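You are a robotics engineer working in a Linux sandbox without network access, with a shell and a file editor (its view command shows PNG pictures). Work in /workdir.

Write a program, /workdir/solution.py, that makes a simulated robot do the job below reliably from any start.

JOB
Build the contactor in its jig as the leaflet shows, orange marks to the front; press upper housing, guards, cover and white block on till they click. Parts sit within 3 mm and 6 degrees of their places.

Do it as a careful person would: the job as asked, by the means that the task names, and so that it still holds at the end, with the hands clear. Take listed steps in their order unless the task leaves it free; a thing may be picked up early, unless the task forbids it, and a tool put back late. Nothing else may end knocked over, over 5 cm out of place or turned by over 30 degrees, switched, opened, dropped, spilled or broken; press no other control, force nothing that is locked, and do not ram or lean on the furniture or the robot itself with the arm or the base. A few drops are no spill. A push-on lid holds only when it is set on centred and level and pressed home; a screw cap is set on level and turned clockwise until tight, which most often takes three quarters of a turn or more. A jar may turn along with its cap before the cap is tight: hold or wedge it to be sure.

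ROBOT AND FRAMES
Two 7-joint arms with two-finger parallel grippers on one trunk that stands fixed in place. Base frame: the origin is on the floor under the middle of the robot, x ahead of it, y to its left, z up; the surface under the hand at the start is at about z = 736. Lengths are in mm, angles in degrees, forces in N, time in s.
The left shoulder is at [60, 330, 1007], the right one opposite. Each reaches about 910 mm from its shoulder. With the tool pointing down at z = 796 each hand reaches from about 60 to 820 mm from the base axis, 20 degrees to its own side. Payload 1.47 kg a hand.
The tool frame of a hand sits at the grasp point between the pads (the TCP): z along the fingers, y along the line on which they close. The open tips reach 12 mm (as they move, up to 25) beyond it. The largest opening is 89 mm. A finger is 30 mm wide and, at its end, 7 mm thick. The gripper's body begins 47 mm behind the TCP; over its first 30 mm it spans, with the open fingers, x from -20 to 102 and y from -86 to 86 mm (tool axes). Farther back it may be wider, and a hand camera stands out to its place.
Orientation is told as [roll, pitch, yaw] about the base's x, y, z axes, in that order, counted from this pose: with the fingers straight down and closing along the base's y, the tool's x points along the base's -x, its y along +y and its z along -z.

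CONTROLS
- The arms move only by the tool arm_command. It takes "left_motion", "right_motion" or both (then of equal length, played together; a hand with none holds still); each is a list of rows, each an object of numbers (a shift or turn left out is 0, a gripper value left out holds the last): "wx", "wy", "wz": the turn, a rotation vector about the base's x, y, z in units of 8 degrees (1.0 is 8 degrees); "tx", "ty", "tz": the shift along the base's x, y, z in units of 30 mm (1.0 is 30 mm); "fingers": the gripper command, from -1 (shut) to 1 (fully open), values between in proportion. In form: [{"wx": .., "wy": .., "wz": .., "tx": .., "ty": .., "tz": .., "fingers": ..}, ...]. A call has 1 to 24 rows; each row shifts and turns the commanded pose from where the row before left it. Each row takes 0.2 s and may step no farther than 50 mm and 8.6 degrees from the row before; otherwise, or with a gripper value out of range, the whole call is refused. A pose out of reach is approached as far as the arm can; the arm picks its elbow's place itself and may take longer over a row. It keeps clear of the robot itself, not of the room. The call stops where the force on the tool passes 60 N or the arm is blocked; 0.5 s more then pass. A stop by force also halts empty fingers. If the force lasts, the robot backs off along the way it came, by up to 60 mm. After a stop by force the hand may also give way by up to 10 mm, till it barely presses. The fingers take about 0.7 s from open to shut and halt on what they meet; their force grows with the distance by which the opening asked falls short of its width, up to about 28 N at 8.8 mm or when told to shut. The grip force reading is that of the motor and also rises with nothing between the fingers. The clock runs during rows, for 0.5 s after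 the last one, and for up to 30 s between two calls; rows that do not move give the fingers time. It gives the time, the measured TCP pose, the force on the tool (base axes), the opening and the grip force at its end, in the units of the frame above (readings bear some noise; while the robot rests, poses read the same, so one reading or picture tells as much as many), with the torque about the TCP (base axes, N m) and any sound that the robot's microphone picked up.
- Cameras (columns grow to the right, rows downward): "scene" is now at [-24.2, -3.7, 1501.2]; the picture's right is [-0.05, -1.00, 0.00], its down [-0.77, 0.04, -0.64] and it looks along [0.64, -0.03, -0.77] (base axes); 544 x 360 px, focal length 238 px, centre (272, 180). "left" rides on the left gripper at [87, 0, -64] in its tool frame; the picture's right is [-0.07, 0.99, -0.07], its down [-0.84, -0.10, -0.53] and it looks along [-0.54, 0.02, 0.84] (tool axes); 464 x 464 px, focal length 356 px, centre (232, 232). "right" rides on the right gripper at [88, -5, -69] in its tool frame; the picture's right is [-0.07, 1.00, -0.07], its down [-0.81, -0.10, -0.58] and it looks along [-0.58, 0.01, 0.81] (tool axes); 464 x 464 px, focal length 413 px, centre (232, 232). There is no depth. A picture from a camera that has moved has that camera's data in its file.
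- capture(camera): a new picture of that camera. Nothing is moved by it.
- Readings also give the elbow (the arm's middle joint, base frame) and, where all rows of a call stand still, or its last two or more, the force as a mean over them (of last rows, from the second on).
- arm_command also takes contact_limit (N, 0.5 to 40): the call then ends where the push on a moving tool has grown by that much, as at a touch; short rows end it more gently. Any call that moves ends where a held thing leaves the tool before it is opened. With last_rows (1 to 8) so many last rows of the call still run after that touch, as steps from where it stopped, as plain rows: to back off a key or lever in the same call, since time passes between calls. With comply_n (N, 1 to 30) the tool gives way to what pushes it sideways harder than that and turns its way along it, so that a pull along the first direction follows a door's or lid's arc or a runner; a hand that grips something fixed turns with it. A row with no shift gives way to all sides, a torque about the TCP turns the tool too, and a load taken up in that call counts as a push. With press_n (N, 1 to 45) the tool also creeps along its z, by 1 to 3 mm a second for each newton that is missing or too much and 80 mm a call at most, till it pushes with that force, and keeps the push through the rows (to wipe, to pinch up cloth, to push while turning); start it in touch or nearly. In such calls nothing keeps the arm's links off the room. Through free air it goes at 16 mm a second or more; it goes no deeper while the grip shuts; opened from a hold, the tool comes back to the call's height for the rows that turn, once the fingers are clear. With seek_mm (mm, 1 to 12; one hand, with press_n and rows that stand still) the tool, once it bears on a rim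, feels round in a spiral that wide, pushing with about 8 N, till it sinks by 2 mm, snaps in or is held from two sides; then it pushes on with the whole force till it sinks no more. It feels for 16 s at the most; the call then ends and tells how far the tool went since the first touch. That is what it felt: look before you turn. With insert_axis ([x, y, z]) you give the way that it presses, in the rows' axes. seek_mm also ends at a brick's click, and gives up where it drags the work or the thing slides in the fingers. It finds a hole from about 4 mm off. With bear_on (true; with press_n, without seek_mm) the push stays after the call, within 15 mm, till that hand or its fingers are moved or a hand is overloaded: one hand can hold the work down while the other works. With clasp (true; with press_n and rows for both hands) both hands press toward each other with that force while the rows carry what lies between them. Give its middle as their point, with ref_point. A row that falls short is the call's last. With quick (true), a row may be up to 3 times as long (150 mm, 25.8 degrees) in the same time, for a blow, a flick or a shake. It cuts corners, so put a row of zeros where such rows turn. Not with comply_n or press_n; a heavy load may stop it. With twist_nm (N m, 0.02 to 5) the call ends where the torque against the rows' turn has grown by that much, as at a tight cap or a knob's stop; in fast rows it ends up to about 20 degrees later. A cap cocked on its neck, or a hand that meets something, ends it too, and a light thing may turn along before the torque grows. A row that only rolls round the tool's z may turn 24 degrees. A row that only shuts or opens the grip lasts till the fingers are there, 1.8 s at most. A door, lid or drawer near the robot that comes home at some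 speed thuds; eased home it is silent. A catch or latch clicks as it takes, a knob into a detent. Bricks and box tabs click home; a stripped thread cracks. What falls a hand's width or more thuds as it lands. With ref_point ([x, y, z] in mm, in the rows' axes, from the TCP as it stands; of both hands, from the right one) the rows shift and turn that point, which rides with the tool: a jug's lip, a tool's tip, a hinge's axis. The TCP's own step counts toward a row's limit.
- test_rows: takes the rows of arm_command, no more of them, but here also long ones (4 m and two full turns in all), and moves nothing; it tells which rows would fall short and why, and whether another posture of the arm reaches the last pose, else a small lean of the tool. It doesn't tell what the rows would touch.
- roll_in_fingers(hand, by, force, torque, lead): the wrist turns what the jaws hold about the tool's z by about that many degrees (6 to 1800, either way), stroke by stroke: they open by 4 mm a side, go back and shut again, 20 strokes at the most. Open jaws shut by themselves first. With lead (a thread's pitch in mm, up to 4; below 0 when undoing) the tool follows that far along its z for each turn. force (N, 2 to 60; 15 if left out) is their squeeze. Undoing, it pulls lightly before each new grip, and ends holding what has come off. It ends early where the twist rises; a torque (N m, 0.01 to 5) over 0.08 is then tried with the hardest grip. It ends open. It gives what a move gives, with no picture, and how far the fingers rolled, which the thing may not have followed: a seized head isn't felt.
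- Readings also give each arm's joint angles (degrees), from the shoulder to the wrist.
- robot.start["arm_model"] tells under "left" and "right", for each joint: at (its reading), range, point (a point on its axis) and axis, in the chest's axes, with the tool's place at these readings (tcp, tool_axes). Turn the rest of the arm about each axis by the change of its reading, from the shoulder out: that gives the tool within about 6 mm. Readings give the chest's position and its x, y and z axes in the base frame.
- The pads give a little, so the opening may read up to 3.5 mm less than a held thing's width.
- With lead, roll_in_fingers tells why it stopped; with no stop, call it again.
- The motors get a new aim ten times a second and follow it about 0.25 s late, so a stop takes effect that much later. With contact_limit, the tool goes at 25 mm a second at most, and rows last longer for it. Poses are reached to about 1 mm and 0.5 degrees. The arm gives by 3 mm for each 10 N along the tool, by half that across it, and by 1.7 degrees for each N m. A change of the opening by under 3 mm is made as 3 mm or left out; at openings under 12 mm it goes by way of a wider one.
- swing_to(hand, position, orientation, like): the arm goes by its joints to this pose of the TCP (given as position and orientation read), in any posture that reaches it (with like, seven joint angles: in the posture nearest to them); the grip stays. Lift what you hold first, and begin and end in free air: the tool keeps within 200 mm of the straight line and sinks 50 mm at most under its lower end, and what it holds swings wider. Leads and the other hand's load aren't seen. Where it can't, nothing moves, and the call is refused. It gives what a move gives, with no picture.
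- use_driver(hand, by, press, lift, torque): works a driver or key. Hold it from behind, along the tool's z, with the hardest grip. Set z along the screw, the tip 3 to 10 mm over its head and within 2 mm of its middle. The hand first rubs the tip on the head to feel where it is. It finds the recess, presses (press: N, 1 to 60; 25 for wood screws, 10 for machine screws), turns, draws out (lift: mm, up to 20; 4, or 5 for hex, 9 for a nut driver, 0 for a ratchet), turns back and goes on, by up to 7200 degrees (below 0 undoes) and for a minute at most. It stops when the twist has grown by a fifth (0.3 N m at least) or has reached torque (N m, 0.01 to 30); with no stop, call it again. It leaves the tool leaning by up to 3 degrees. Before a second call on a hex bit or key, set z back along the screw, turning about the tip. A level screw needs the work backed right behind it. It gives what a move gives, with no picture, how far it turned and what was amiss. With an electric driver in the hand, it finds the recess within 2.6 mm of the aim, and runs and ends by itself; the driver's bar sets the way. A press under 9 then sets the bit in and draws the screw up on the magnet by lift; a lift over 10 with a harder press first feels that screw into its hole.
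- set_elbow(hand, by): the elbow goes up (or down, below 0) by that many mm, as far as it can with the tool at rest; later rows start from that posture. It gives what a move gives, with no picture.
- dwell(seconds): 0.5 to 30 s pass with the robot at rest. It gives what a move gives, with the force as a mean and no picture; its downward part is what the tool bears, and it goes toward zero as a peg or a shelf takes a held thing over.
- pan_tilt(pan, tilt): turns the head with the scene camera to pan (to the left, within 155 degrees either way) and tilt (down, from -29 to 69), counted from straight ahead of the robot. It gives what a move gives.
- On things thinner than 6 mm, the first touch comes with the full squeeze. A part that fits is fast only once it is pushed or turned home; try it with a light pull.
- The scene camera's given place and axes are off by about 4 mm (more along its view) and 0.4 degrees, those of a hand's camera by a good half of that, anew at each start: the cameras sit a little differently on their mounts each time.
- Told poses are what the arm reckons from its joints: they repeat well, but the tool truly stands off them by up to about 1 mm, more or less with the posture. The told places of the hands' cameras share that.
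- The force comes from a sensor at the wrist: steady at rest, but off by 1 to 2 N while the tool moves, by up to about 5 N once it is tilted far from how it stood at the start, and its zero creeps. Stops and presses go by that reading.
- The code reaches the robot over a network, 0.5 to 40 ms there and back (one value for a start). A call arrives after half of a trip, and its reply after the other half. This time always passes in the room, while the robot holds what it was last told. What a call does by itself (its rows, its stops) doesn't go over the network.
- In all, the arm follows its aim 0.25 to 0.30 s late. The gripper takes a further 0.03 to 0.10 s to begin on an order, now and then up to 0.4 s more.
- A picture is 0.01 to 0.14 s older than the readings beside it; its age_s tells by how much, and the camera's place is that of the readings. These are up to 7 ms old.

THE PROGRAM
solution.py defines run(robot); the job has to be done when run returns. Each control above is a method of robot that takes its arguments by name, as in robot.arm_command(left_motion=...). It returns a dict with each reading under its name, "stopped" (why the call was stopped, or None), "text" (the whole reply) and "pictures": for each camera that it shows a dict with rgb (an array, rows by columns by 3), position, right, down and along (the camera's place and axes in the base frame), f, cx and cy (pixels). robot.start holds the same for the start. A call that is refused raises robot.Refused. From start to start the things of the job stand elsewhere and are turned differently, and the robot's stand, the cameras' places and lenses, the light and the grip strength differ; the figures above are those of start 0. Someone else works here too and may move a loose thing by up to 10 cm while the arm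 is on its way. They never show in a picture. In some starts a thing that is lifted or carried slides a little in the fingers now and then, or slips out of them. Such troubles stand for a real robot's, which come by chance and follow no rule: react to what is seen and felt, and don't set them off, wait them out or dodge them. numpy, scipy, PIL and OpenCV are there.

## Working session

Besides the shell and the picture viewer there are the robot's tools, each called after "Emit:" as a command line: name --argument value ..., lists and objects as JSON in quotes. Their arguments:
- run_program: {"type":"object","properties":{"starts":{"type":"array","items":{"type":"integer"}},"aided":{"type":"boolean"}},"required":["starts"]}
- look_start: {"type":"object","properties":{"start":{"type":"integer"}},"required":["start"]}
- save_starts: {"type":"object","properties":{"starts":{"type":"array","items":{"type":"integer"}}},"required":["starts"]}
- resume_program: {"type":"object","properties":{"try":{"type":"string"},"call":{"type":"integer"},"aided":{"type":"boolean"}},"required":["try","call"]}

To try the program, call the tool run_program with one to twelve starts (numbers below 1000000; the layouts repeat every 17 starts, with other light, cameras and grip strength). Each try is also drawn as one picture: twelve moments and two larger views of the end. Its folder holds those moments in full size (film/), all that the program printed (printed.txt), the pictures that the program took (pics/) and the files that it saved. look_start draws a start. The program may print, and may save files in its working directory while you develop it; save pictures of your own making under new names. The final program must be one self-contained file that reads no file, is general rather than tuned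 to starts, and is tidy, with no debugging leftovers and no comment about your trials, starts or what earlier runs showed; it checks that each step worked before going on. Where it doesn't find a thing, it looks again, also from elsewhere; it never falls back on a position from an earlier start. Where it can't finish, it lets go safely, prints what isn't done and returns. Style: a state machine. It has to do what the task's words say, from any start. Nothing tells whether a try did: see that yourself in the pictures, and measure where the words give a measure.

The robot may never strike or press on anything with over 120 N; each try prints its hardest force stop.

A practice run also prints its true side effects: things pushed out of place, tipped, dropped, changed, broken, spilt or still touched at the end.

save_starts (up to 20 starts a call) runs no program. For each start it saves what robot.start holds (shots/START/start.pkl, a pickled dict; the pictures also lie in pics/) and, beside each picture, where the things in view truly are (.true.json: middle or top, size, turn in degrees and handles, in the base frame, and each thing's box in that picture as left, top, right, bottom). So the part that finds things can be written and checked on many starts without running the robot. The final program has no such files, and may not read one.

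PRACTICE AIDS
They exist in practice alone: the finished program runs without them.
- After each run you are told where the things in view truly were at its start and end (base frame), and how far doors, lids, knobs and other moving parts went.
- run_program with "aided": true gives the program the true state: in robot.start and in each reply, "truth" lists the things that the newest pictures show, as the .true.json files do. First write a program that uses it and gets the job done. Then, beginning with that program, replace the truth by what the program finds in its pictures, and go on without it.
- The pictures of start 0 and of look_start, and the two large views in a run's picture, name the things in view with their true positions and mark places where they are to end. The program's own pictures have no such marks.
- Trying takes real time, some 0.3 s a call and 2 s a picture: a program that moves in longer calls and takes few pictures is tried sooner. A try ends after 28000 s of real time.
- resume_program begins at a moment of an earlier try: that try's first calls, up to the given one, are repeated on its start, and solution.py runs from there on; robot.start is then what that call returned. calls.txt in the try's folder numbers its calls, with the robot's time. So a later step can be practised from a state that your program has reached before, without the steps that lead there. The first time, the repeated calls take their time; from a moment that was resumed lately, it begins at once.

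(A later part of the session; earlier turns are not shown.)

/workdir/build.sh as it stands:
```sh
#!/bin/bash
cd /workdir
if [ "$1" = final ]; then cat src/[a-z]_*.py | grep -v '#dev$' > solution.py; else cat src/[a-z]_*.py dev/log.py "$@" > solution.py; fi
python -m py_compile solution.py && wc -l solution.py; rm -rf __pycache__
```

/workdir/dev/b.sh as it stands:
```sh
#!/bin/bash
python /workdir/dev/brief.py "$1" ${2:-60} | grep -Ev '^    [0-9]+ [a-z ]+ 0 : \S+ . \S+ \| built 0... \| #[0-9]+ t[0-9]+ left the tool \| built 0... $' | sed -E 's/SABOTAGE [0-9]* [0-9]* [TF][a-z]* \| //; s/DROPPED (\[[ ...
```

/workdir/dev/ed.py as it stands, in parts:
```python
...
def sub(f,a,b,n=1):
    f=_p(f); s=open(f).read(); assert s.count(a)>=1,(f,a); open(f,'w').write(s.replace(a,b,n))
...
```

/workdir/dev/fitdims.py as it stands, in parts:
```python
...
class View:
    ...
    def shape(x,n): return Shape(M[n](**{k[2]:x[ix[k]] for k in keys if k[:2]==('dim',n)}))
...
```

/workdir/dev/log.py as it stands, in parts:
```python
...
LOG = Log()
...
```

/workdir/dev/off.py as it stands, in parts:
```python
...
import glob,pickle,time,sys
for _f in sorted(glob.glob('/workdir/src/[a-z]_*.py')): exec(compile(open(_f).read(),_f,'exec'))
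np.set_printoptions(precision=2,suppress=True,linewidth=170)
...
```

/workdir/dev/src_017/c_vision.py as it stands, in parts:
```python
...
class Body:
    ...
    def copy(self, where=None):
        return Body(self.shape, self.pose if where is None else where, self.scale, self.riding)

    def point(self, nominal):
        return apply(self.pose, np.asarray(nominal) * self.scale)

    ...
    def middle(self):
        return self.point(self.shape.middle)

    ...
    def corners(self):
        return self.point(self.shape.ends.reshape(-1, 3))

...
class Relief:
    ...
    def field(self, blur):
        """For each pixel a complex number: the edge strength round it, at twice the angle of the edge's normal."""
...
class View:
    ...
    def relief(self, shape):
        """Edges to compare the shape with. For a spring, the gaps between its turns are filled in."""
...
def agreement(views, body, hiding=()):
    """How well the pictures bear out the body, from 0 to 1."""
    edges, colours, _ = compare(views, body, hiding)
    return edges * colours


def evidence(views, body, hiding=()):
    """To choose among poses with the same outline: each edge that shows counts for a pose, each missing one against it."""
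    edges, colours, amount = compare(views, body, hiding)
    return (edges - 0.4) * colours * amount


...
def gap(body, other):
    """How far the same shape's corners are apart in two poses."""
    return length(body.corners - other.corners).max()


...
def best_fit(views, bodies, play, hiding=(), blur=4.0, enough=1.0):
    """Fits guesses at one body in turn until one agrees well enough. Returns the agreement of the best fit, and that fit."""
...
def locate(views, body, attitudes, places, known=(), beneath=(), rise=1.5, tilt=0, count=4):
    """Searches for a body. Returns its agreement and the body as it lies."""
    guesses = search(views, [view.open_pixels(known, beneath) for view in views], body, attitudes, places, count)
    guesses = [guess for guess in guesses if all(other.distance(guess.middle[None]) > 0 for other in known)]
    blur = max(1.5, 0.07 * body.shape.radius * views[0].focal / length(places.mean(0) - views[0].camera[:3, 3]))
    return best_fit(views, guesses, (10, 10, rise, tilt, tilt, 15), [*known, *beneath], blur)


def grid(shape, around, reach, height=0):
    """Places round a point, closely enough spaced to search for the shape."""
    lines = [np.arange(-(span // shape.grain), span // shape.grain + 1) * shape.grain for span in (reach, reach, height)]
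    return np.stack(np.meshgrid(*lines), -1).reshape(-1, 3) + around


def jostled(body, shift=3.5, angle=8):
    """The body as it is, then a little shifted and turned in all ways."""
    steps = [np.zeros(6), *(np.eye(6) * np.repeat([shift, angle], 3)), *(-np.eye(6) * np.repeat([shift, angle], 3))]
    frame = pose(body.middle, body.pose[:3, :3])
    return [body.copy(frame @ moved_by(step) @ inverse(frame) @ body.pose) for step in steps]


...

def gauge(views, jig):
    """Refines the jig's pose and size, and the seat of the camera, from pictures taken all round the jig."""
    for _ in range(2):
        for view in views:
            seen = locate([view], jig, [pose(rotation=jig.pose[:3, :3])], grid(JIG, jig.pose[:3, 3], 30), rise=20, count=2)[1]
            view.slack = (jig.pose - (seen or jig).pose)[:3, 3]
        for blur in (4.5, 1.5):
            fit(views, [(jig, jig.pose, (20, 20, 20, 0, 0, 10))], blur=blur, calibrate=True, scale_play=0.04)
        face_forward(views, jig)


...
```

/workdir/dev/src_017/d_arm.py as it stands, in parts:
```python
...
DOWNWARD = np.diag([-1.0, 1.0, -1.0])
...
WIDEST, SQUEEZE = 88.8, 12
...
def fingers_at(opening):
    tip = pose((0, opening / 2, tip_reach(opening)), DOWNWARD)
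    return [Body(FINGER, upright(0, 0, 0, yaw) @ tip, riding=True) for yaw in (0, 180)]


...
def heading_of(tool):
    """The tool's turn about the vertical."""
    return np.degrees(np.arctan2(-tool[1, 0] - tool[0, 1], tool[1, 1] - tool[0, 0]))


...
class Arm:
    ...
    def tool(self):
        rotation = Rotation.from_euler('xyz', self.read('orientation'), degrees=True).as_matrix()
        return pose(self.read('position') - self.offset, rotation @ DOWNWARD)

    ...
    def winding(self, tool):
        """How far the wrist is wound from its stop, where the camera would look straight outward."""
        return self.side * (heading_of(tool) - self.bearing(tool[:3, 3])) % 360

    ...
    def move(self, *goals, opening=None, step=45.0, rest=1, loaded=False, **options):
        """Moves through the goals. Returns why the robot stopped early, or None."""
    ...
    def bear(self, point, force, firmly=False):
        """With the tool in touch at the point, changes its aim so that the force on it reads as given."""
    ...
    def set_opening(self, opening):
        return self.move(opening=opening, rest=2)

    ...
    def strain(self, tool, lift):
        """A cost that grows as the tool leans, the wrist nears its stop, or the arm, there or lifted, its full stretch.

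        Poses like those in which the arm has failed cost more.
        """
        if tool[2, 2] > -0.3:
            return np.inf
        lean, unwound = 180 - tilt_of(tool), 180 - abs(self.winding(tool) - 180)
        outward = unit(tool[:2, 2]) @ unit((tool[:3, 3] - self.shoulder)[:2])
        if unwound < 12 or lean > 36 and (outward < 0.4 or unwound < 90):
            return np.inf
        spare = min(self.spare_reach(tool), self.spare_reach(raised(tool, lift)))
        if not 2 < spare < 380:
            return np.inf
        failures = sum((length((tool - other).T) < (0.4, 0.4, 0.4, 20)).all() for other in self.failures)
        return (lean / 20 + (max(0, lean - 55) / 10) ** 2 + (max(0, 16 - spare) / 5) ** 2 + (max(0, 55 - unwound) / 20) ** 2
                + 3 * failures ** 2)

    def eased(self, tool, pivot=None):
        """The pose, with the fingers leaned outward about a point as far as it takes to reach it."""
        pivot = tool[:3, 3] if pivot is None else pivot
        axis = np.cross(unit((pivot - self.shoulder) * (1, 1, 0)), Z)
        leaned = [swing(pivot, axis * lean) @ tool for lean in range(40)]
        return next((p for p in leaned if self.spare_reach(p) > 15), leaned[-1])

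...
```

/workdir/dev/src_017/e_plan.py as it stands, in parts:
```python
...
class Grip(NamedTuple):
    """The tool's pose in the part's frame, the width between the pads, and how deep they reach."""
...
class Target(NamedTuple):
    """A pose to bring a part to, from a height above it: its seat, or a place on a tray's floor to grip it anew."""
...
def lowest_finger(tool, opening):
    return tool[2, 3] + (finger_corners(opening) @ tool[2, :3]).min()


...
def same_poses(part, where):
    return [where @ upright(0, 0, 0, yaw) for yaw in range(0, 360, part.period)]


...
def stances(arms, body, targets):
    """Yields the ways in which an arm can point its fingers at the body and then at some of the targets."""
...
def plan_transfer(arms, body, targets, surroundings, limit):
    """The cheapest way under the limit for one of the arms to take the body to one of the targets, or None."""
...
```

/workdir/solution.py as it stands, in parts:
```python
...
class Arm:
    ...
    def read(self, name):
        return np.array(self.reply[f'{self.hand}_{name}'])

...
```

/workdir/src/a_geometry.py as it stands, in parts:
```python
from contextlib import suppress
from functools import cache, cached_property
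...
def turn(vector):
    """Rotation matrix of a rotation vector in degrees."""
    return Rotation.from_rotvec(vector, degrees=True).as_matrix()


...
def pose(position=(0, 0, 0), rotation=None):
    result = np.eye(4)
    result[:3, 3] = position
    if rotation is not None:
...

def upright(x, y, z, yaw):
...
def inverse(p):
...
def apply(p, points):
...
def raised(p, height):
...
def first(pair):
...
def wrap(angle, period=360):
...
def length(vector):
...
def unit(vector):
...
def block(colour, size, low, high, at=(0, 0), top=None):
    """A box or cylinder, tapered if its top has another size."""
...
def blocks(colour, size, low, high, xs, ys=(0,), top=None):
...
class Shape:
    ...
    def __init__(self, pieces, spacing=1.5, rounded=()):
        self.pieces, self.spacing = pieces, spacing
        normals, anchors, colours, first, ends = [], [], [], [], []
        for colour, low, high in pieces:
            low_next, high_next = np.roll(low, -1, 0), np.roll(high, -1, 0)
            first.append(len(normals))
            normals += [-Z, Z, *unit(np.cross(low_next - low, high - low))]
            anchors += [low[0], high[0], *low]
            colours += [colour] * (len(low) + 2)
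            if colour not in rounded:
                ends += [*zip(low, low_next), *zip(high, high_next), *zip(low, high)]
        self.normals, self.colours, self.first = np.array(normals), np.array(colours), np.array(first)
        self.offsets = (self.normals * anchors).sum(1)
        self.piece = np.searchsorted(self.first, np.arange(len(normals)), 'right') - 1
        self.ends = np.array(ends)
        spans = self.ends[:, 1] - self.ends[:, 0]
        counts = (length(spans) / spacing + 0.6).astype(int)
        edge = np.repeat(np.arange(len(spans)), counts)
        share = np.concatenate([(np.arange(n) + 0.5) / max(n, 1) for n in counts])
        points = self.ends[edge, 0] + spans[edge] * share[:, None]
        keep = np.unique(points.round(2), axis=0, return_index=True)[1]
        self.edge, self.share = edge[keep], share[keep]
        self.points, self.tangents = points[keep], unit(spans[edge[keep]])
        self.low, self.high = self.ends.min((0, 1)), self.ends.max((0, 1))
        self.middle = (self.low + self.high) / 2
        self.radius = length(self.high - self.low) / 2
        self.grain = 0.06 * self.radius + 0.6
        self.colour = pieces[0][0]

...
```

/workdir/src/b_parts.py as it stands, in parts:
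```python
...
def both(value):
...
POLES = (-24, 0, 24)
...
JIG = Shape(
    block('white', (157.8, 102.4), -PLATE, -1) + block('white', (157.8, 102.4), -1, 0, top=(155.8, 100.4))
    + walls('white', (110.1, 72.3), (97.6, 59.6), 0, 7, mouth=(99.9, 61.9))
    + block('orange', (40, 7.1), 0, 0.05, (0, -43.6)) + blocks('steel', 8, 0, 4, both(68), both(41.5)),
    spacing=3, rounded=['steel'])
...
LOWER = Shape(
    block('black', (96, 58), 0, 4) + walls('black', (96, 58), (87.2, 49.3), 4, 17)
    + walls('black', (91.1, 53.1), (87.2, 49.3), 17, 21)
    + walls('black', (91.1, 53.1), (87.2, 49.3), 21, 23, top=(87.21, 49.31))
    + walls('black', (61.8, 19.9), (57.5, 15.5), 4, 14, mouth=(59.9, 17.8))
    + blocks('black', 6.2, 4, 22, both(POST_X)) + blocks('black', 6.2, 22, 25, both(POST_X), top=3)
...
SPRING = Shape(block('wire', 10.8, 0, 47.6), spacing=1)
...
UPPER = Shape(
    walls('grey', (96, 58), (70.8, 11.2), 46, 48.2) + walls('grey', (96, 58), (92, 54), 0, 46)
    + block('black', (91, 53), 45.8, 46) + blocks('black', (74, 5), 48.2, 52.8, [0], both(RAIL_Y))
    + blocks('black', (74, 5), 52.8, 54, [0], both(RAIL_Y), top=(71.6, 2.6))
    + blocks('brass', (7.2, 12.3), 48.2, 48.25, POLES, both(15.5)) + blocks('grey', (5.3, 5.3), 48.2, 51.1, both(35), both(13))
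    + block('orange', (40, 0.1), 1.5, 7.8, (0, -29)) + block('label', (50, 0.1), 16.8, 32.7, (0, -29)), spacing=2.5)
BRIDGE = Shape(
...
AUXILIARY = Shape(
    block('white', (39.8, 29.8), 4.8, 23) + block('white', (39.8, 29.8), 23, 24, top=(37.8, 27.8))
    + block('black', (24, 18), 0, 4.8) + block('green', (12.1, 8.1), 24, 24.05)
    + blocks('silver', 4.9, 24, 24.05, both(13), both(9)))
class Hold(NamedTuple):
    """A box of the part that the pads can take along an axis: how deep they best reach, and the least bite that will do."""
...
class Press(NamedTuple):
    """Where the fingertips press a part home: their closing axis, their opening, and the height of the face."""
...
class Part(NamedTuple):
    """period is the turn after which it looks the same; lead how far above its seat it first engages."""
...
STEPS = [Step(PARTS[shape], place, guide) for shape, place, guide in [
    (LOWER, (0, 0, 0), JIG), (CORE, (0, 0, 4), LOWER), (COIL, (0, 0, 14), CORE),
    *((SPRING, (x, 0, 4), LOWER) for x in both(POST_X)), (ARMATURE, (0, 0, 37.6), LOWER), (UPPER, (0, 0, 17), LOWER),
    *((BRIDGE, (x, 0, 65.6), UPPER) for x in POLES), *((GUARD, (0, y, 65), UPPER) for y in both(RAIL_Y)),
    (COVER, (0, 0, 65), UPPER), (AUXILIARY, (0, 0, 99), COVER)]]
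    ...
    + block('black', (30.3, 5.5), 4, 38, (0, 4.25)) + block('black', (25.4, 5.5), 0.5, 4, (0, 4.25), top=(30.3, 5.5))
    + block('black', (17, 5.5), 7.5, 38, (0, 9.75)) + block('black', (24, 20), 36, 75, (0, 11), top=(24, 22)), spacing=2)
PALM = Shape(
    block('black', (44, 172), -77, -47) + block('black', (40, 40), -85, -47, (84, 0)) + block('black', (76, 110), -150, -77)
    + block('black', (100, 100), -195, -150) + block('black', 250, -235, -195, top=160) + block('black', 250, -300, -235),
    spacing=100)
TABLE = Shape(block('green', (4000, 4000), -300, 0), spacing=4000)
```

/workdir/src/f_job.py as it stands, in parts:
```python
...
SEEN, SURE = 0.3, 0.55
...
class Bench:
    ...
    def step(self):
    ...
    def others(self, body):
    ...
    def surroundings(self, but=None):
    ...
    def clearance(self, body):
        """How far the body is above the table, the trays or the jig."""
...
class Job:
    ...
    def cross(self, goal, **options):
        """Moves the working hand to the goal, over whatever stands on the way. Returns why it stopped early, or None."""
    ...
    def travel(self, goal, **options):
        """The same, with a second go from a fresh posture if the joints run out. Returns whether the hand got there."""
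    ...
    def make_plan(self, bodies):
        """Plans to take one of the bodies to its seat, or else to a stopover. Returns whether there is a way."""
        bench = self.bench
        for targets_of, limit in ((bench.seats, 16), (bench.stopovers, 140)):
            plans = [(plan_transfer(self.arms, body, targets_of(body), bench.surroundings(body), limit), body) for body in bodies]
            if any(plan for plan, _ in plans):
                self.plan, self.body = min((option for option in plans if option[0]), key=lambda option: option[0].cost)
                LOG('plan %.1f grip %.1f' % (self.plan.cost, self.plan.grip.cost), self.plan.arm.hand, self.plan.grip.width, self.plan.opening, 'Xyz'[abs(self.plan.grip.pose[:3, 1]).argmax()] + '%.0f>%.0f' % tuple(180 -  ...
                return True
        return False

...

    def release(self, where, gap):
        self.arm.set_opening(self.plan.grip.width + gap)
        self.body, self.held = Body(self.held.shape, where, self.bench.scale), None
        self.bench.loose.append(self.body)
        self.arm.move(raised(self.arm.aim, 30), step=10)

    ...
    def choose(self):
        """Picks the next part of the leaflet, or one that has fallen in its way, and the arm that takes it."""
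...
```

View /workdir/view/a.png

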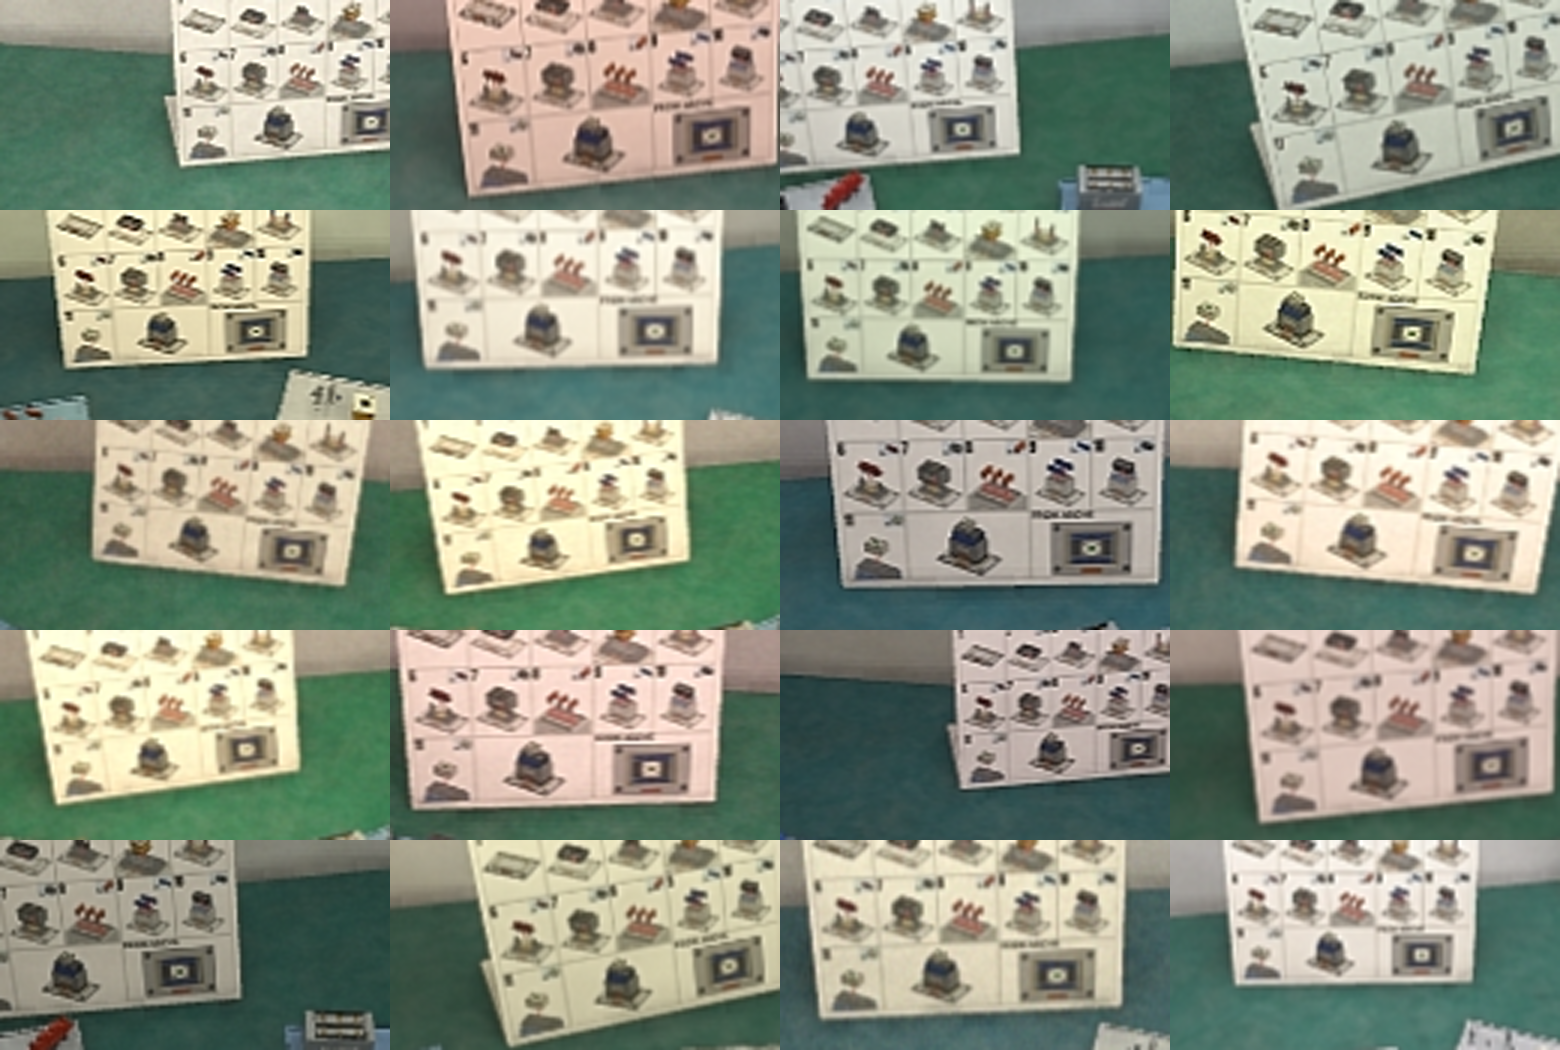

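```bash
cd /workdir && ./build.sh final && python - <<'E'
import ast,collections,re
src=open('/workdir/solution.py').read(); t=ast.parse(src)
words=collections.Counter(re.findall(r'[A-Za-z_]\w*',src))
for n in ast.walk(t):
    if isinstance(n,(ast.FunctionDef,ast.ClassDef)):
        uses=sum(isinstance(m,ast.Name) and m.id==n.name or isinstance(m,ast.Attribute) and m.attr==n.name for m in ast.walk(t))
        if not uses and not n.name.startswith('__'): print('unused def',n.name)
    if isinstance(n,ast.FunctionDef):
        st={m.id for m in ast.walk(n) if isinstance(m,ast.Name) and isinstance(m.ctx,ast.Store)}|{a.arg for a in n.args.args}
        ld={m.id for m in ast.walk(n) if isinstance(m,ast.Name) and isinstance(m.ctx,ast.Load)}
        if st-ld-{'_','self'}: print('unused local',n.name,st-ld-{'_','self'})
ld={m.id for m in ast.walk(t) if isinstance(m,ast.Name) and isinstance(m.ctx,ast.Load)}
print('globals',{m.id for s in t.body if isinstance(s,ast.Assign) for m in ast.walk(s) if isinstance(m,ast.Name) and isinstance(m.ctx,ast.Store)}-ld)
A=lambda c:{m.attr for m in ast.walk(t) if isinstance(m,ast.Attribute) and isinstance(m.ctx,c)}
print('attrs',A(ast.Store)-A(ast.Load))
print('LOG' in src, [ (i+1,len(l)) for i,l in enumerate(src.split('\n')) if len(l)>130]); print(sum(len(l)>120 for l in src.split('\n')))
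E
awk 'length>130 {print NR": "$0}' solution.py; python -m pyflakes --version; python -m black --version; python -m yapf --version
```

```text
1730 solution.py
unused def run
globals set()
attrs {'edge', 'share'}
False [(968, 134), (1267, 143), (1363, 134), (1455, 133), (1462, 133), (1694, 132)]
53
968:                                                  orientation=[0, 0, float(heading_of(goal))], like=[-outward, 0, 0, 110, 0, 70, -125])
1267:             body = body.copy(pose(body.middle - axis * SPRING.middle[2] * body.scale, np.column_stack([np.cross(across, axis), across, axis])))
1363:         return arm.move(*(arm.eased(raised(end, level - end[2, 3])) for end in (arm.aim, goal) if end[2, 3] < level), goal, **options)
1455:         """Measures the jig from several sides, which also tells how the hand camera sits. The second arm is matched to the first."""
1462:             score, jig = locate(views[-1:], jig, [pose(rotation=jig.pose[:3, :3])], grid(JIG, jig.pose[:3, 3], 50), rise=20, count=2)
1694:         for centre in sorted([last, *(thing.middle for thing in (bench.jig, *bench.trays))], key=lambda p: length(p - last)) + ring:
python3.13: No module named pyflakes
python3.13: No module named black
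python3.13: No module named yapf
```

```bash
cd /workdir && cp -r src dev/src_018 && for f in src/*.py; do awk -v f=${f:4:1} 'length>120 && !/#dev$/ {sub(/^ +/,""); print f NR": "substr($0,1,60)}' $f; done; grep -n '\.edge\b\|\.share\b' dev/*.py src/*.py | cut -c1-80 | head
```

```text
b55: + blocks('red', (6.3, 9.7), 31.5, 35.6, both(31.65)) + block
b56: + blocks('red', (14.9, 9.7), 31.5, 35.6, both(12)) + blocks(
b63: + blocks('brass', (7.2, 12.3), 48.2, 48.25, POLES, both(15.5
b82: """A box of the part that the pads can take along an axis: h
b121: Part('upper housing', UPPER, 360, 11, [Hold(Y, (96, 58, 48.2
b129: [Hold(Y, (39.8, 29.8, 19), 24, 14), Hold(X, (39.8, 29.8, 19)
b141: + block('black', (17, 5.5), 7.5, 38, (0, 9.75)) + block('bla
b143: block('black', (44, 172), -77, -47) + block('black', (40, 40
b144: + block('black', (100, 100), -195, -150) + block('black', 25
c76: self.told = pose(np.subtract(picture['position'], arm.offset
c109: total, real, imaginary = (cv2.GaussianBlur(part, (0, 0), 2) 
c141: """A mask of the pixels that are taken up neither by the fin
c214: """To choose among poses with the same outline: each edge th
c248: edged += cv2.blur((abs(view.relief(body.shape).field(0.8)) >
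c276: play (mm, degrees). With calibrate, the hand camera's seat o
c326: """Fits guesses at one body in turn until one agrees well en
c347: lines = [np.arange(-(span // shape.grain), span // shape.gra
c406: seen = locate([view], jig, [pose(rotation=jig.pose[:3, :3])]
d134: """How a force (N) and torque (N mm) at the TCP shift (mm) a
d180: return (lean / 20 + (max(0, lean - 55) / 10) ** 2 + (max(0, 
d197: return pose(self.shoulder, turn(Z * outward * self.side)) @ 
d205: orientation=[0, 0, float(heading_of(goal))], like=[-outward,
e30: """An arm with its fingers turned one way to a part; about t
e59: """Yields the grips on a hold with the tool's axes so turned
e61: width, middle, entry = 2 * half @ hold.axis, Z * (hold.top *
e68: yield Grip(7 * (1 - depth / hold.depth / body.scale) + abs(a
e81: fingers = [finger.copy(tool @ finger.pose) for opening in op
e114: """Yields costs and targets for a part in this grip. Where t
e117: drop = 0 if target.is_seat else max(0, target.floor + 1 - lo
e119: yield target.cost + drop + (drop / 4) ** 2 + arm.strain(wher
e131: ways = [(strain + (14 - gap) / 6, (source, grip.width + gap)
e153: for stance in sorted(stances(arms, body, targets) if targets
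f52: return self.seat @ upright(0, 0, 0, twist - wrap(twist, self
f62: return (abs(apply(inverse(self.jig.pose), body.point(body.sh
f67: and any(length(other.point(other.shape.points) - body.middle
f71: return [Target(0, where, lift) for where in same_poses(self.
f112: places[(abs(apply(inverse(thing.pose), places)) < thing.shap
f120: """The body, laid exactly on its face if it is about there. 
f124: body = body.copy(pose(body.middle - axis * SPRING.middle[2] 
f137: for score, body in fits if score > 0.4 and all(length(twin.m
f147: """Yields agreements and poses for a lost part: as it was, l
f193: return sum(arm.clicks for arm in self.arms) >= sum(bool(step
f214: """Moves the working hand to the goal, over whatever stands 
f222: return arm.move(*(arm.eased(raised(end, level - end[2, 3])) 
f250: plans = [(plan_transfer(self.arms, body, targets_of(body), b
f269: if arm.bear(apply(arm.tool, self.held.pose[:3, 3]), unloaded
f318: """Measures the jig from several sides, which also tells how
f325: score, jig = locate(views[-1:], jig, [pose(rotation=jig.pose
f391: aside = min((w for w in (winding - 90, winding + 90) if 25 <
f394: score, seen = best_fit(views, jostled(body, angle=0), (4, 4,
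f409: height = body.corners[:, 2].max() + 5 - min(apply(tool, f.co
f420: if self.body is not self.doubted and (agreement([view], seen
f583: for centre in sorted([last, *(thing.middle for thing in (ben
dev/fitdims.py:50:                dS[k]=e[S.edge,0]+(e[S.edge,1]-e[S.edge,0])*S.
src/a_geometry.py:138:        self.edge, self.share = edge[keep], share[keep]
```

```bash
cd /workdir && diff -rq src dev/src_018 && cat > /tmp/tidy.py <<'E'
exec(open('/workdir/dev/ed.py').read())
def lines(f, changes):
    L = open('/workdir/src/' + f).read().split('\n')
    for key in sorted(changes, key=lambda k: k if isinstance(k, int) else k[0], reverse=True):
        a, b = (key, key) if isinstance(key, int) else key
        pad = ' ' * (len(L[a - 1]) - len(L[a - 1].lstrip()))
        L[a - 1:b] = [pad + l if l else l for l in changes[key].split('\n')]
    open('/workdir/src/' + f, 'w').write('\n'.join(L))

lines('b_parts.py', {
(55, 56): """+ blocks('red', (6.3, 9.7), 31.5, 35.6, both(31.65))
+ blocks('red', (6.3, 9.7), 35.6, 38.3, both(31.65), top=(3.5, 6.9))
+ blocks('red', (14.9, 9.7), 31.5, 35.6, both(12))
+ blocks('red', (14.9, 9.7), 35.6, 38.3, both(12), top=(12.1, 6.9))""",
63: """+ blocks('brass', (7.2, 12.3), 48.2, 48.25, POLES, both(15.5))
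+ blocks('grey', (5.3, 5.3), 48.2, 51.1, both(35), both(13))""",
82: '"""A box of the part that the pads can take along an axis, how deep they best reach, and their least bite."""',
121: """Part('upper housing', UPPER, 360, 11,
     [Hold(Y, (96, 58, 48.2), 48.2, 22), Hold(Z, (74, 53, 54), 54)], Press(Y, 21, 48.2)),""",
(128, 129): """Part('white block', AUXILIARY, 180, 5, [Hold(Y, (39.8, 29.8, 19), 24, 14), Hold(X, (39.8, 29.8, 19), 24, 14),
                                        Hold(Z, (24, 18, 24), 24)], Press(X, 0, 24))]}""",
141: """+ block('black', (17, 5.5), 7.5, 38, (0, 9.75)) + block('black', (24, 20), 36, 75, (0, 11), top=(24, 22)),
spacing=2)""",
(143, 145): """block('black', (44, 172), -77, -47) + block('black', (40, 40), -85, -47, (84, 0))
+ block('black', (76, 110), -150, -77) + block('black', (100, 100), -195, -150)
+ block('black', 250, -235, -195, top=160) + block('black', 250, -300, -235), spacing=100)"""})

lines('c_vision.py', {
76: """position = np.subtract(picture['position'], arm.offset if arm else 0)
self.told = pose(position, Rotation.from_matrix(axes).as_matrix())""",
109: """layers = abs(squared), squared.real, squared.imag
total, real, imaginary = (cv2.GaussianBlur(layer, (0, 0), 2) for layer in layers)""",
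141: '"""A mask without the fingers, the known bodies, and the edges of the bodies beneath."""',
214: '"""To choose among poses with one outline: each edge that shows counts for a pose, each missing one against."""',
248: """is_edge = abs(view.relief(body.shape).field(0.8)) > 0.4
edged += cv2.blur(is_edge * mask, (width, width)).take(cells) * width > 1.5""",
(275, 276): """loose lists (body, frame, play): the body may shift along and turn about the frame's axes by about play (mm,
degrees). With calibrate, the hand camera's seat on its bracket is refined too, with the fingers as a gauge.""",
326: '"""Fits guesses at one body in turn until one agrees well enough. Returns the best agreement and its body."""',
347: """counts = [span // shape.grain for span in (reach, reach, height)]
lines = [np.arange(-count, count + 1) * shape.grain for count in counts]""",
406: "seen = sight_jig(view, jig, 30)[1]"})
sub('c_vision.py', "def gauge(views, jig):", '''def sight_jig(view, jig, reach):
    """Searches one picture for the jig near its supposed pose. Returns its agreement and the jig as seen."""
    places = grid(JIG, jig.pose[:3, 3], reach)
    return locate([view], jig, [pose(rotation=jig.pose[:3, :3])], places, rise=20, count=2)


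def gauge(views, jig):''')

lines('d_arm.py', {
134: '"""How a force (N) and torque (N mm) at the TCP shift (mm) and turn (radians) the tool on its springy joints."""',
(180, 181): """return (lean / 20 + (max(0, lean - 55) / 10) ** 2 + (max(0, 16 - spare) / 5) ** 2
        + (max(0, 55 - unwound) / 20) ** 2 + 3 * failures ** 2)""",
197: """ahead = pose((485, 0, 10), turn(Z * 55 * self.side) @ DOWNWARD)
return pose(self.shoulder, turn(Z * outward * self.side)) @ ahead""",
205: """orientation=[0, 0, float(heading_of(goal))],
like=[-outward, 0, 0, 110, 0, 70, -125])"""})

lines('e_plan.py', {
30: '"""An arm with its fingers turned one way to a part, about the least that it strains, and the poses it reaches."""',
59: '"""Yields the grips on a hold with the tool so turned. The bite is the radius of the spot that a pad covers."""',
(61, 62): """width, middle = 2 * half @ hold.axis, Z * (hold.top * body.scale - half[2])
entry, foot = 1 / (abs(axes[:, 2]) / half).max(), body.corners[:, 2].min()""",
68: """cost = 7 * (1 - depth / hold.depth / body.scale) + abs(aside) / 5 + max(0, 2 - bite) * 6
yield Grip(cost, where, width, depth)""",
81: """fingers = [finger.copy(tool @ finger.pose) for width in openings for finger in fingers_at(min(width, WIDEST))]""",
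114: '"""Yields costs and targets for a part in this grip, raised where the fingers would meet the tray before it."""',
(117, 119): """tips = lowest_finger(target.pose @ grip.pose, grip.width)
drop = 0 if target.is_seat else max(0, target.floor + 1 - tips)
where = raised(target.pose, drop)
cost = target.cost + drop + (drop / 4) ** 2 + arm.strain(where @ grip.pose, target.lift)
yield cost, target._replace(pose=where)""",
131: """ways = [(strain + (14 - play) / 6, (source, grip.width + play))
        for strain, source in zip(strains, sources) for play in (14, 7)]""",
153: """options = stances(arms, body, targets) if targets else []
for stance in sorted(options, key=lambda stance: stance.cost + stance.least):"""})

lines('f_job.py', {
52: """whole_periods = twist if self.step.part.shape is SPRING else twist - wrap(twist, self.step.part.period)
return self.seat @ upright(0, 0, 0, whole_periods)""",
62: """points = apply(inverse(self.jig.pose), body.point(body.shape.points))
return (abs(points[:, :2]) < LOWER.high[:2] + 10).all(1).any()""",
(66, 67): """def is_near(other, body):
    return length(other.point(other.shape.points) - body.middle).min() < body.shape.radius + 35

return [other for other in self.loose if other not in bodies and any(is_near(other, body) for body in bodies)]""",
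(70, 71): """if body.shape is not self.step.part.shape:
    return []
return [Target(0, where, self.top + 14 - where[2, 3]) for where in same_poses(self.step.part, self.seat)]""",
112: """is_over = (abs(apply(inverse(thing.pose), places)) < thing.shape.high * self.scale)[:, :2].all(1)
places[is_over, 2] = thing.pose[2, 3]""",
120: '"""The body, laid on its face if it is about there. Of a spring\'s like poses, the one with its y level."""',
124: """axes = np.column_stack([np.cross(across, axis), across, axis])
body = body.copy(pose(body.middle - axis * SPRING.middle[2] * body.scale, axes))""",
(136, 137): """likely = [body for score, body in fits
          if score > 0.4 and all(length(twin.middle - body.middle) > 6 for twin in twins)]
weighed = [(evidence(views, body, self.things) * np.interp(self.clearance(body), (-8, -1.5), (0, 1)), body)
           for body in likely]""",
147: '"""Yields agreements and poses for a lost part: as it was, lying flat, leaning, or fallen on the work."""',
193: """due = sum(bool(step.part.press) for step in STEPS[:len(self.bench.built) + 1])
return sum(arm.clicks for arm in self.arms) >= due""",
214: '"""Moves the working hand to the goal, over what stands on the way. Returns why it stopped early, or None."""',
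222: """corners = [arm.eased(raised(end, level - end[2, 3])) for end in (arm.aim, goal) if end[2, 3] < level]
return arm.move(*corners, goal, **options)""",
(250, 252): """plans = [plan_transfer(self.arms, body, targets(body), bench.surroundings(body), limit) for body in bodies]
options = [(plan.cost, plan, body) for plan, body in zip(plans, bodies) if plan]
if options:
    _, self.plan, self.body = min(options, key=first)""",
269: """stopped = arm.bear(apply(arm.tool, self.held.pose[:3, 3]), unloaded + Z * load)
if stopped or arm.tool[2, 3] < touch - 1.2:""",
318: '"""Measures the jig from all sides, and with it how the camera sits. The second arm is matched to the first."""',
325: "score, jig = sight_jig(views[-1], jig, 50)",
391: """crosswise = [w for w in (winding - 90, winding + 90) if 25 < w < 335]
aside = min(crosswise, key=lambda w: abs(w - arm.winding(arm.aim)))""",
394: """play = 4, 4, 0.7 + tilt, tilt, tilt, 4
score, seen = best_fit(views, jostled(body, angle=0), play, others, enough=SURE - 0.1)""",
409: "height = body.corners[:, 2].max() + 5 - lowest_finger(tool, plan.grip.width)",
420: """seems_moved = agreement([view], seen, bench.others(self.body)) < 0.2 or gap(seen, body) > 4
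if seems_moved and self.body is not self.doubted:""",
583: """near = sorted((thing.middle for thing in (bench.jig, *bench.trays)), key=lambda place: length(place - last))
for centre in [last, *near, *ring]:"""})
sub('f_job.py', "for targets_of, limit in", "for targets, limit in")
sub('f_job.py', """    def release(self, where, gap):
        self.arm.set_opening(self.plan.grip.width + gap)""", """    def release(self, where, play):
        self.arm.set_opening(self.plan.grip.width + play)""")
sub('a_geometry.py', "        self.edge, self.share = edge[keep], share[keep]\n", "")
sub('a_geometry.py', "normals, anchors, colours, first, ends =", "normals, anchors, colours, starts, ends =")
sub('a_geometry.py', "            first.append(len(normals))", "            starts.append(len(normals))")
sub('a_geometry.py', "np.array(colours), np.array(first)", "np.array(colours), np.array(starts)")
sub('a_geometry.py', "from contextlib import suppress", '''"""Builds the contactor in its jig, part by part in the leaflet's order.

Things are found by fitting solid models of them to the edges and colours of the pictures. The states of the job:

    clear_view -> look_over_bench -> calibrate -> survey (both once for each tray) -> choose
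    choose -> approach -> grasp -> carry -> align -> insert -> inspect (-> press -> inspect) -> choose
    choose -> finish, once all parts are built in

A part that has been moved, has slipped out or does not seat leads through back_out, dropped, or take_back and
set_down to find, and from there back to choose. Where nothing helps, give_up lets go and tells what is left to do.

Lengths are in mm, angles in degrees and forces in N. A pose is a 4 by 4 matrix.
"""
from contextlib import suppress''')
E
python /tmp/tidy.py && sed -i 's/\bstarts\b/openers/g' src/a_geometry.py && sed -i 's/\bopeners\b/first_faces/g' src/a_geometry.py && ./build.sh final && awk 'length>120 {print NR": "$0}' solution.py; diff dev/src_018/f_job.py src/f_job.py | grep '^<' | cut -c1-75 | sed 's/  */ /g'; diff dev/src_018/e_plan.py src/e_plan.py | grep '^<' | cut -c1-60 | sed 's/  */ /g'
```

```text
1781 solution.py
< return self.seat @ upright(0, 0, 0, twist - wrap(twist, self.step
< return (abs(apply(inverse(self.jig.pose), body.point(body.shape.p
< return [other for other in self.loose if other not in bodies
< and any(length(other.point(other.shape.points) - body.mid
< lift = self.top + 14 - self.seat[2, 3]
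< return [Target(0, where, lift) for where in same_poses(self.step.
< places[(abs(apply(inverse(thing.pose), places)) < thing.shape
< """The body, laid exactly on its face if it is about there. Of a 
< body = body.copy(pose(body.middle - axis * SPRING.middle[2] *
< for score, body in fits if score > 0.4 and all(length(
< """Yields agreements and poses for a lost part: as it was, lying 
< return sum(arm.clicks for arm in self.arms) >= sum(bool(step.part
< """Moves the working hand to the goal, over whatever stands on th
< return arm.move(*(arm.eased(raised(end, level - end[2, 3])) for e
< for targets_of, limit in ((bench.seats, 16), (bench.stopovers, 14
< plans = [(plan_transfer(self.arms, body, targets_of(body), be
< if any(plan for plan, _ in plans):
< self.plan, self.body = min((option for option in plans if
< if arm.bear(apply(arm.tool, self.held.pose[:3, 3]), unloa
< def release(self, where, gap):
< self.arm.set_opening(self.plan.grip.width + gap)
< """Measures the jig from several sides, which also tells how the 
< score, jig = locate(views[-1:], jig, [pose(rotation=jig.pose[
< aside = min((w for w in (winding - 90, winding + 90) if 25 < w < 
< score, seen = best_fit(views, jostled(body, angle=0), (4, 4, 0.7 
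< height = body.corners[:, 2].max() + 5 - min(apply(tool, f.corners
< if self.body is not self.doubted and (agreement([view], seen, ben
< for centre in sorted([last, *(thing.middle for thing in (bench.ji
< """An arm with its fingers turned one way to a part; a
< """Yields the grips on a hold with the tool's axes so 
< width, middle, entry = 2 * half @ hold.axis, Z * (hold
< foot = body.corners[:, 2].min()
< yield Grip(7 * (1 - depth / hold.depth / body.
< fingers = [finger.copy(tool @ finger.pose) for ope
< """Yields costs and targets for a part in this grip. W
< drop = 0 if target.is_seat else max(0, target.
< yield target.cost + drop + (drop / 4) ** 2 + a
< ways = [(strain + (14 - gap) / 6, (source, grip.width 
< for stance in sorted(stances(arms, body, targets) if t
```

```bash
cd /workdir && cat > dev/sab3.py <<'E'


# deliberate drops over the work, to practise the recovery
LOG.done = set(); LOG.rng = None
def _sabotage(when, goal=None):
    job = LOG.job; k = len(job.bench.built)
    if LOG.rng is None:
        LOG.rng = np.random.default_rng(int(abs(job.bench.jig.pose[0, 3]) * 1000)); LOG.which = set(LOG.rng.choice(14, 4, replace=False))
    if k in LOG.which and k not in LOG.done and job.plan.target.is_seat and job.holding:
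        LOG.done.add(k); w = job.plan.grip.width
        off = unit((job.arm.aim - goal)[:3, 3] * (1, 1, 0)) * LOG.rng.uniform(0, 45)
        job.travel(pose(off) @ goal, step=30)
        job.arm.set_opening(w + 25); job.arm.move(job.arm.eased(raised(job.arm.aim, 15))); job.arm.set_opening(w - 12)
        LOG('SABOTAGE', k, int(length(off)), False)
LOG.sabotage = _sabotage
E
./build.sh dev/sab3.py
```

```text
1894 solution.py
```

Emit:
run_program --starts '[167,168,169,170,171,172,173,174]' --aided true

```text
start 167: the program ran to its end; ended at 1083 s after 326 calls; force stops 0; side effects: none; picture: runs/019_start167/film.png
truly, at the start (base frame, mm): lower housing middle [639.0, 360.0, 748.0], turned -101.0 degrees; laminated core middle [509.0, 353.0, 751.0], turned -147.0 degrees; contactor coil middle [554.0, 316.0, 750.0], turned 158.0 degrees; return spring middle [539.0, 281.0, 759.0], turned 34.0 degrees; return spring middle [551.0, 204.0, 759.0], turned -126.0 degrees; armature middle [662.0, 236.0, 755.0], turned 3.0 degrees; contact bridge middle [529.0, -157.0, 743.0], turned -53.0 degrees; contact bridge middle [538.0, -192.0, 743.0], turned 21.0 degrees; contact bridge middle [535.0, -233.0, 743.0], turned 80.0 degrees; upper housing middle [660.0, -219.0, 763.0], turned 74.0 degrees; terminal guard middle [505.0, -320.0, 748.0], turned -115.0 degrees; terminal guard middle [556.0, -318.0, 748.0], turned 101.0 degrees; arc cover middle [613.0, -327.0, 755.0], turned -116.0 degrees; auxiliary block middle [583.0, -197.0, 748.0], turned -39.0 degrees; top parts tray middle [572.0, -267.0, 738.0], turned -110.0 degrees; magnet parts tray middle [595.0, 305.0, 740.0], turned -76.0 degrees
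truly, at the end (base frame, mm): lower housing middle [633.0, 1.0, 754.0], turned -86.0 degrees; laminated core middle [583.0, -262.0, 751.0], turned -61.0 degrees; contactor coil middle [554.0, 316.0, 750.0], turned 158.0 degrees; return spring middle [539.0, 281.0, 759.0], turned 34.0 degrees; return spring middle [551.0, 204.0, 759.0], turned -126.0 degrees; armature middle [662.0, 236.0, 755.0], turned 3.0 degrees; upper housing middle [660.0, -219.0, 763.0], turned 74.0 degrees; terminal guard middle [505.0, -320.0, 748.0], turned -115.0 degrees; terminal guard middle [556.0, -318.0, 748.0], turned 101.0 degrees; arc cover middle [613.0, -327.0, 755.0], turned -116.0 degrees; auxiliary block middle [583.0, -197.0, 748.0], turned -39.0 degrees
The job cannot go on: the core is nowhere to be seen
Not built in: core, coil, spring, spring, armature, upper housing, contact bridge, contact bridge, contact bridge, guard, guard, cover, white block

start 168: the simulator could not run this start; take another

start 169: the simulator could not run this start; take another

start 170: the simulator could not run this start; take another

start 171: the program ran to its end; ended at 499 s after 229 calls; force stops 0; side effects: none; picture: runs/019_start171/film.png
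truly, at the start (base frame, mm): lower housing middle [635.0, 379.0, 752.0], turned 96.0 degrees; laminated core middle [523.0, 442.0, 755.0], turned 0.0 degrees; contactor coil middle [534.0, 383.0, 754.0], turned 175.0 degrees; return spring middle [502.0, 318.0, 764.0], turned -106.0 degrees; return spring middle [518.0, 262.0, 764.0], turned 46.0 degrees; armature middle [630.0, 296.0, 759.0], turned 21.0 degrees; contact bridge middle [526.0, -61.0, 746.0], turned 156.0 degrees; contact bridge middle [555.0, -81.0, 746.0], turned -60.0 degrees; contact bridge middle [555.0, -122.0, 746.0], turned 23.0 degrees; upper housing middle [686.0, -38.0, 767.0], turned 111.0 degrees; terminal guard middle [607.0, -214.0, 751.0], turned 53.0 degrees; terminal guard middle [655.0, -183.0, 751.0], turned -112.0 degrees; arc cover middle [715.0, -155.0, 759.0], turned 101.0 degrees; auxiliary block middle [604.0, -99.0, 752.0], turned -25.0 degrees; top parts tray middle [639.0, -124.0, 741.0], turned -72.0 degrees; magnet parts tray middle [579.0, 350.0, 744.0], turned -97.0 degrees
truly, at the end (base frame, mm): lower housing middle [624.0, 112.0, 758.0], turned -85.0 degrees; laminated core middle [624.0, 112.0, 765.0], turned 96.0 degrees; contactor coil middle [624.0, 112.0, 774.0], turned -85.0 degrees; return spring middle [627.0, 76.0, 774.0], turned -103.0 degrees; armature middle [800.0, 151.0, 744.0], turned 72.0 degrees; contact bridge middle [526.0, -61.0, 746.0], turned 156.0 degrees; contact bridge middle [555.0, -81.0, 746.0], turned -60.0 degrees; contact bridge middle [555.0, -122.0, 746.0], turned 23.0 degrees; upper housing middle [686.0, -38.0, 767.0], turned 111.0 degrees; terminal guard middle [607.0, -214.0, 751.0], turned 53.0 degrees; terminal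 guard middle [655.0, -183.0, 751.0], turned -112.0 degrees; arc cover middle [715.0, -155.0, 759.0], turned 101.0 degrees; auxiliary block middle [604.0, -99.0, 752.0], turned -25.0 degrees; magnet parts tray middle [579.0, 350.0, 744.0], turned -97.0 degrees
The job cannot go on: the armature is nowhere to be seen
Not built in: armature, upper housing, contact bridge, contact bridge, contact bridge, guard, guard, cover, white block

start 172: the simulator could not run this start; take another

start 173: the simulator could not run this start; take another

start 174: the simulator could not run this start; take another
```

```bash
cd /workdir; ls -d runs/019*; dev/b.sh '019_*' 70 700; for r in 167 171; do grep -v '^    #' runs/019_start$r/log.txt | tac | sed '/=====/q' | tac | grep 'guess 0.[2-9]\|flips' | cut -c1-140 | head -12; ls runs/019_start$r/*.pkl | tail -22 | xargs -n1 basename | tr '\n' ' '; echo; done
```

```text
runs/019_start167
runs/019_start168
runs/019_start169
runs/019_start170
runs/019_start171
runs/019_start172
runs/019_start173
runs/019_start174
## 019_start167 cpu 991.33 STUCK the core is nowhere to be seen snaps 0
    1 core 0 : 0.0 l y0>0|#73 t184 left the tool|D|g0.63|ID0|0.0 l y0>0|D|g0.08|g0.54|ID90|15 l X65>25|hover 0.37|#124 t298 left the tool|D|g0.03|g0.43|ID90|16 r X30>60 S0|hover 0.37|#151 t390 left the tool|D|g0.44|ID90|19 r X15>65 S10|down|g0.35|g0.34|g0.22|g0.35|g0.17|g0.03|g0.03|g0.39|g0.00|g0.24|g0.23|g0.34|g0.25|g0.12|g0.09|g0.19|g0.25|g0.29|g0.22|g0.48|g0.10|g0.08|g0.06|g0.18|g0.17|g0.19|g0.15|g0.23|g0.16|g0.06|g0.03|g0.03|g0.10|g0.06|g0.22|STUCK the core is nowhere to be seen 
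## 019_start168   guess 0.58 contact bridge [625.0, -62.0, 825.0] err [-0.4  1.6  0.6] -1.66 tilt 1.04 0 snaps 1
    0 lower housing 0 : 0.0 r y0>0|D|g0.59|ID5|0.2 r y5>0|built 0.80 
    5 armature 0 : 0.0 r y0>0|D|g0.27|g0.08|g0.05|g0.71|ID11|0.5 r y11>0|built 0.77 
    8 contact bridge 0 : 3 l y5>5|D|g0.07|g0.20|g0.16|g0.23|g0.58 
## 019_start169   guess 0.47 contact bridge [540.0, -39.0, 829.0] err [ 0.7  0.5 -1.5] 1.75 tilt 91.03 90 snaps 1
    4 spring 0 : 0.0 r y0>0|D|g0.03|g0.45|g0.14|g0.52|IDENT [513, -115, 753] err [-1 -3. 9] -3 tilt 58 104|3 r y33>25|close 0.34|3 r y33>25|hover 0.20|close 0.39|3 r y33>25|hover 0.12|g0.47|g0.51|g0.11|g0.58|ID103|10 r y32>45|close 0.49|9 r y33>45|built 0.60 
    6 upper housing 0 : 0.0 l y0>0|D|g0.03|g0.67|ID90|40 l z35>55 S90|down|g0.73|ID90|10 l y55>35|close 0.02|g0.02|g0.77|ID90|11 l y55>35|built 0.78 
    8 contact bridge 0 : 2 l y0>0|D|g0.63|ID0|built 0.68 
    9 contact bridge 0 : 2 l y0>0|D|g0.00|g0.47 
## 019_start170   guess 0.70 contactor coil [633.0, 35.0, 781.0] err [ 0.8 -0.4  0.7] -0.11 tilt 11.98 12 snaps 0
    0 lower housing 0 : 0.0 l y0>0|D|g0.60|ID0|0.0 l y0>0|built 0.83 
    2 coil 0 : -0 l y0>0|D|GONE built [638, 12, 764] err [1 0 0] -1 tilt 0.55 0|g0.15|g0.16|g0.07|g0.12|g0.70 
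## 019_start171 cpu 106.75 STUCK the armature is nowhere to be seen snaps 0
    0 lower housing 0 : 0.0 l y0>0|D|g0.73|ID0|built 0.82 
    5 armature 0 : 0.0 l y0>0|D|g0.00|g0.07|g0.04|g0.08|g-0|g0.00|g-0|g0.04|g0.03|g-0|g0.00|g0.00|g0.00|g0.08|g0.04|STUCK the armature is nowhere to be seen 
## 019_start172   guess 0.76 arc cover [624.0, -130.0, 835.0] err [-0.8 -0.2  0.2] 0.65 tilt 11.50 11 snaps 3
    2 coil 0 : 0.0 r y0>0|D|g0.03|g0.80|ID180|41 r y35>55 S90|down|g0.64|ID90|4 r y35>55 S0|down|g0.68|ID0|0.0 r y0>0|built 0.79 
    9 contact bridge 0 : 7 r y0>0|built 0.68 
    11 guard 0 : 0.3 r X0>0|D|g0.00|g0.01|g-0|g0.00|g-0|g0.77|ID90|14 r X55>35|built 0.79|built 0.81 
    12 cover 0 : 2 r y0>0|D|g0.13|g0.18|g0.08|g0.38|g0.76 
## 019_start173   guess 0.57 laminated core [658.0, -59.0, 783.0] err [ 0.6  0.9 -0.2] 0.35 tilt 32.20 33 snaps 0
    1 core 0 : 0.0 r y0>0|D|g0.07|g0.16|g0.15|g0.18|g0.57 
## 019_start174   guess 0.60 contact bridge [626.0, -8.0, 817.0] err [ 0.3 -0.8  0.9] 5.00 tilt 102.34 104 snaps 1
    5 armature 0 : 0.0 l y0>0|D|g0.00|g0.53|ID100|45 l z13>10 S90|down|g0.67|ID90|9 l X60>30|built 0.75 
    7 contact bridge 0 : 2 r y0>0|D|g0.11|g0.23|g0.19|g0.36|g0.60 
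  guess 0.35 laminated core [583.0, -262.0, 751.0] err [ 0.1 -0.8 -0.1] 0.88 tilt 0.32 0
  flips 0.29/136/1 0.16/23/-0
  guess 0.34 laminated core [583.0, -262.0, 751.0] err [ 0.1 -0.8 -0.1] 0.86 tilt 0.00 0
  flips 0.29/136/1 0.16/23/-0
  guess 0.22 laminated core [583.0, -262.0, 751.0] err [ 0.1 -0.8 -0.7] 0.94 tilt 180.00 0
  flips 0.16/24/-0 0.29/135/0
  guess 0.35 laminated core [583.0, -262.0, 751.0] err [ 0.1 -0.8 -0.1] 0.88 tilt 0.37 0
  flips 0.29/135/1 0.16/25/-0
  guess 0.39 laminated core [583.0, -262.0, 751.0] err [ 37.8 253.8  12.2] -28.53 tilt 139.13 0
  flips 0.34/-4/-7 0.16/-124/-9
  guess 0.24 laminated core [583.0, -262.0, 751.0] err [ 70.9 503.4  -7.4] 60.87 tilt 90.00 0
  flips 0.32/-18/-0 0.04/-161/-1
k029_ident.pkl k030_ident.pkl k031_ident.pkl k032_ident.pkl k033_find.pkl k034_ident.pkl k035_find.pkl k036_ident.pkl k037_ident.pkl k038_ident.pkl k039_find.pkl k040_ident.pkl k041_find.pkl k042_ident.pkl k043_ident.pkl k044_ident.pkl k045_find.pkl k046_find.pkl k047_ident.pkl k048_find.pkl k049_find.pkl k050_ident.pkl 
k014_close.pkl k015_hover.pkl k016_align.pkl k017_inspect.pkl k018_close.pkl k019_hover.pkl k020_align.pkl k021_inspect.pkl k022_close.pkl k023_hover.pkl k024_align.pkl k025_inspect.pkl k026_close.pkl k027_hover.pkl k028_find.pkl k029_find.pkl k030_find.pkl k031_find.pkl k032_find.pkl k033_find.pkl k034_find.pkl k035_find.pkl 
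```

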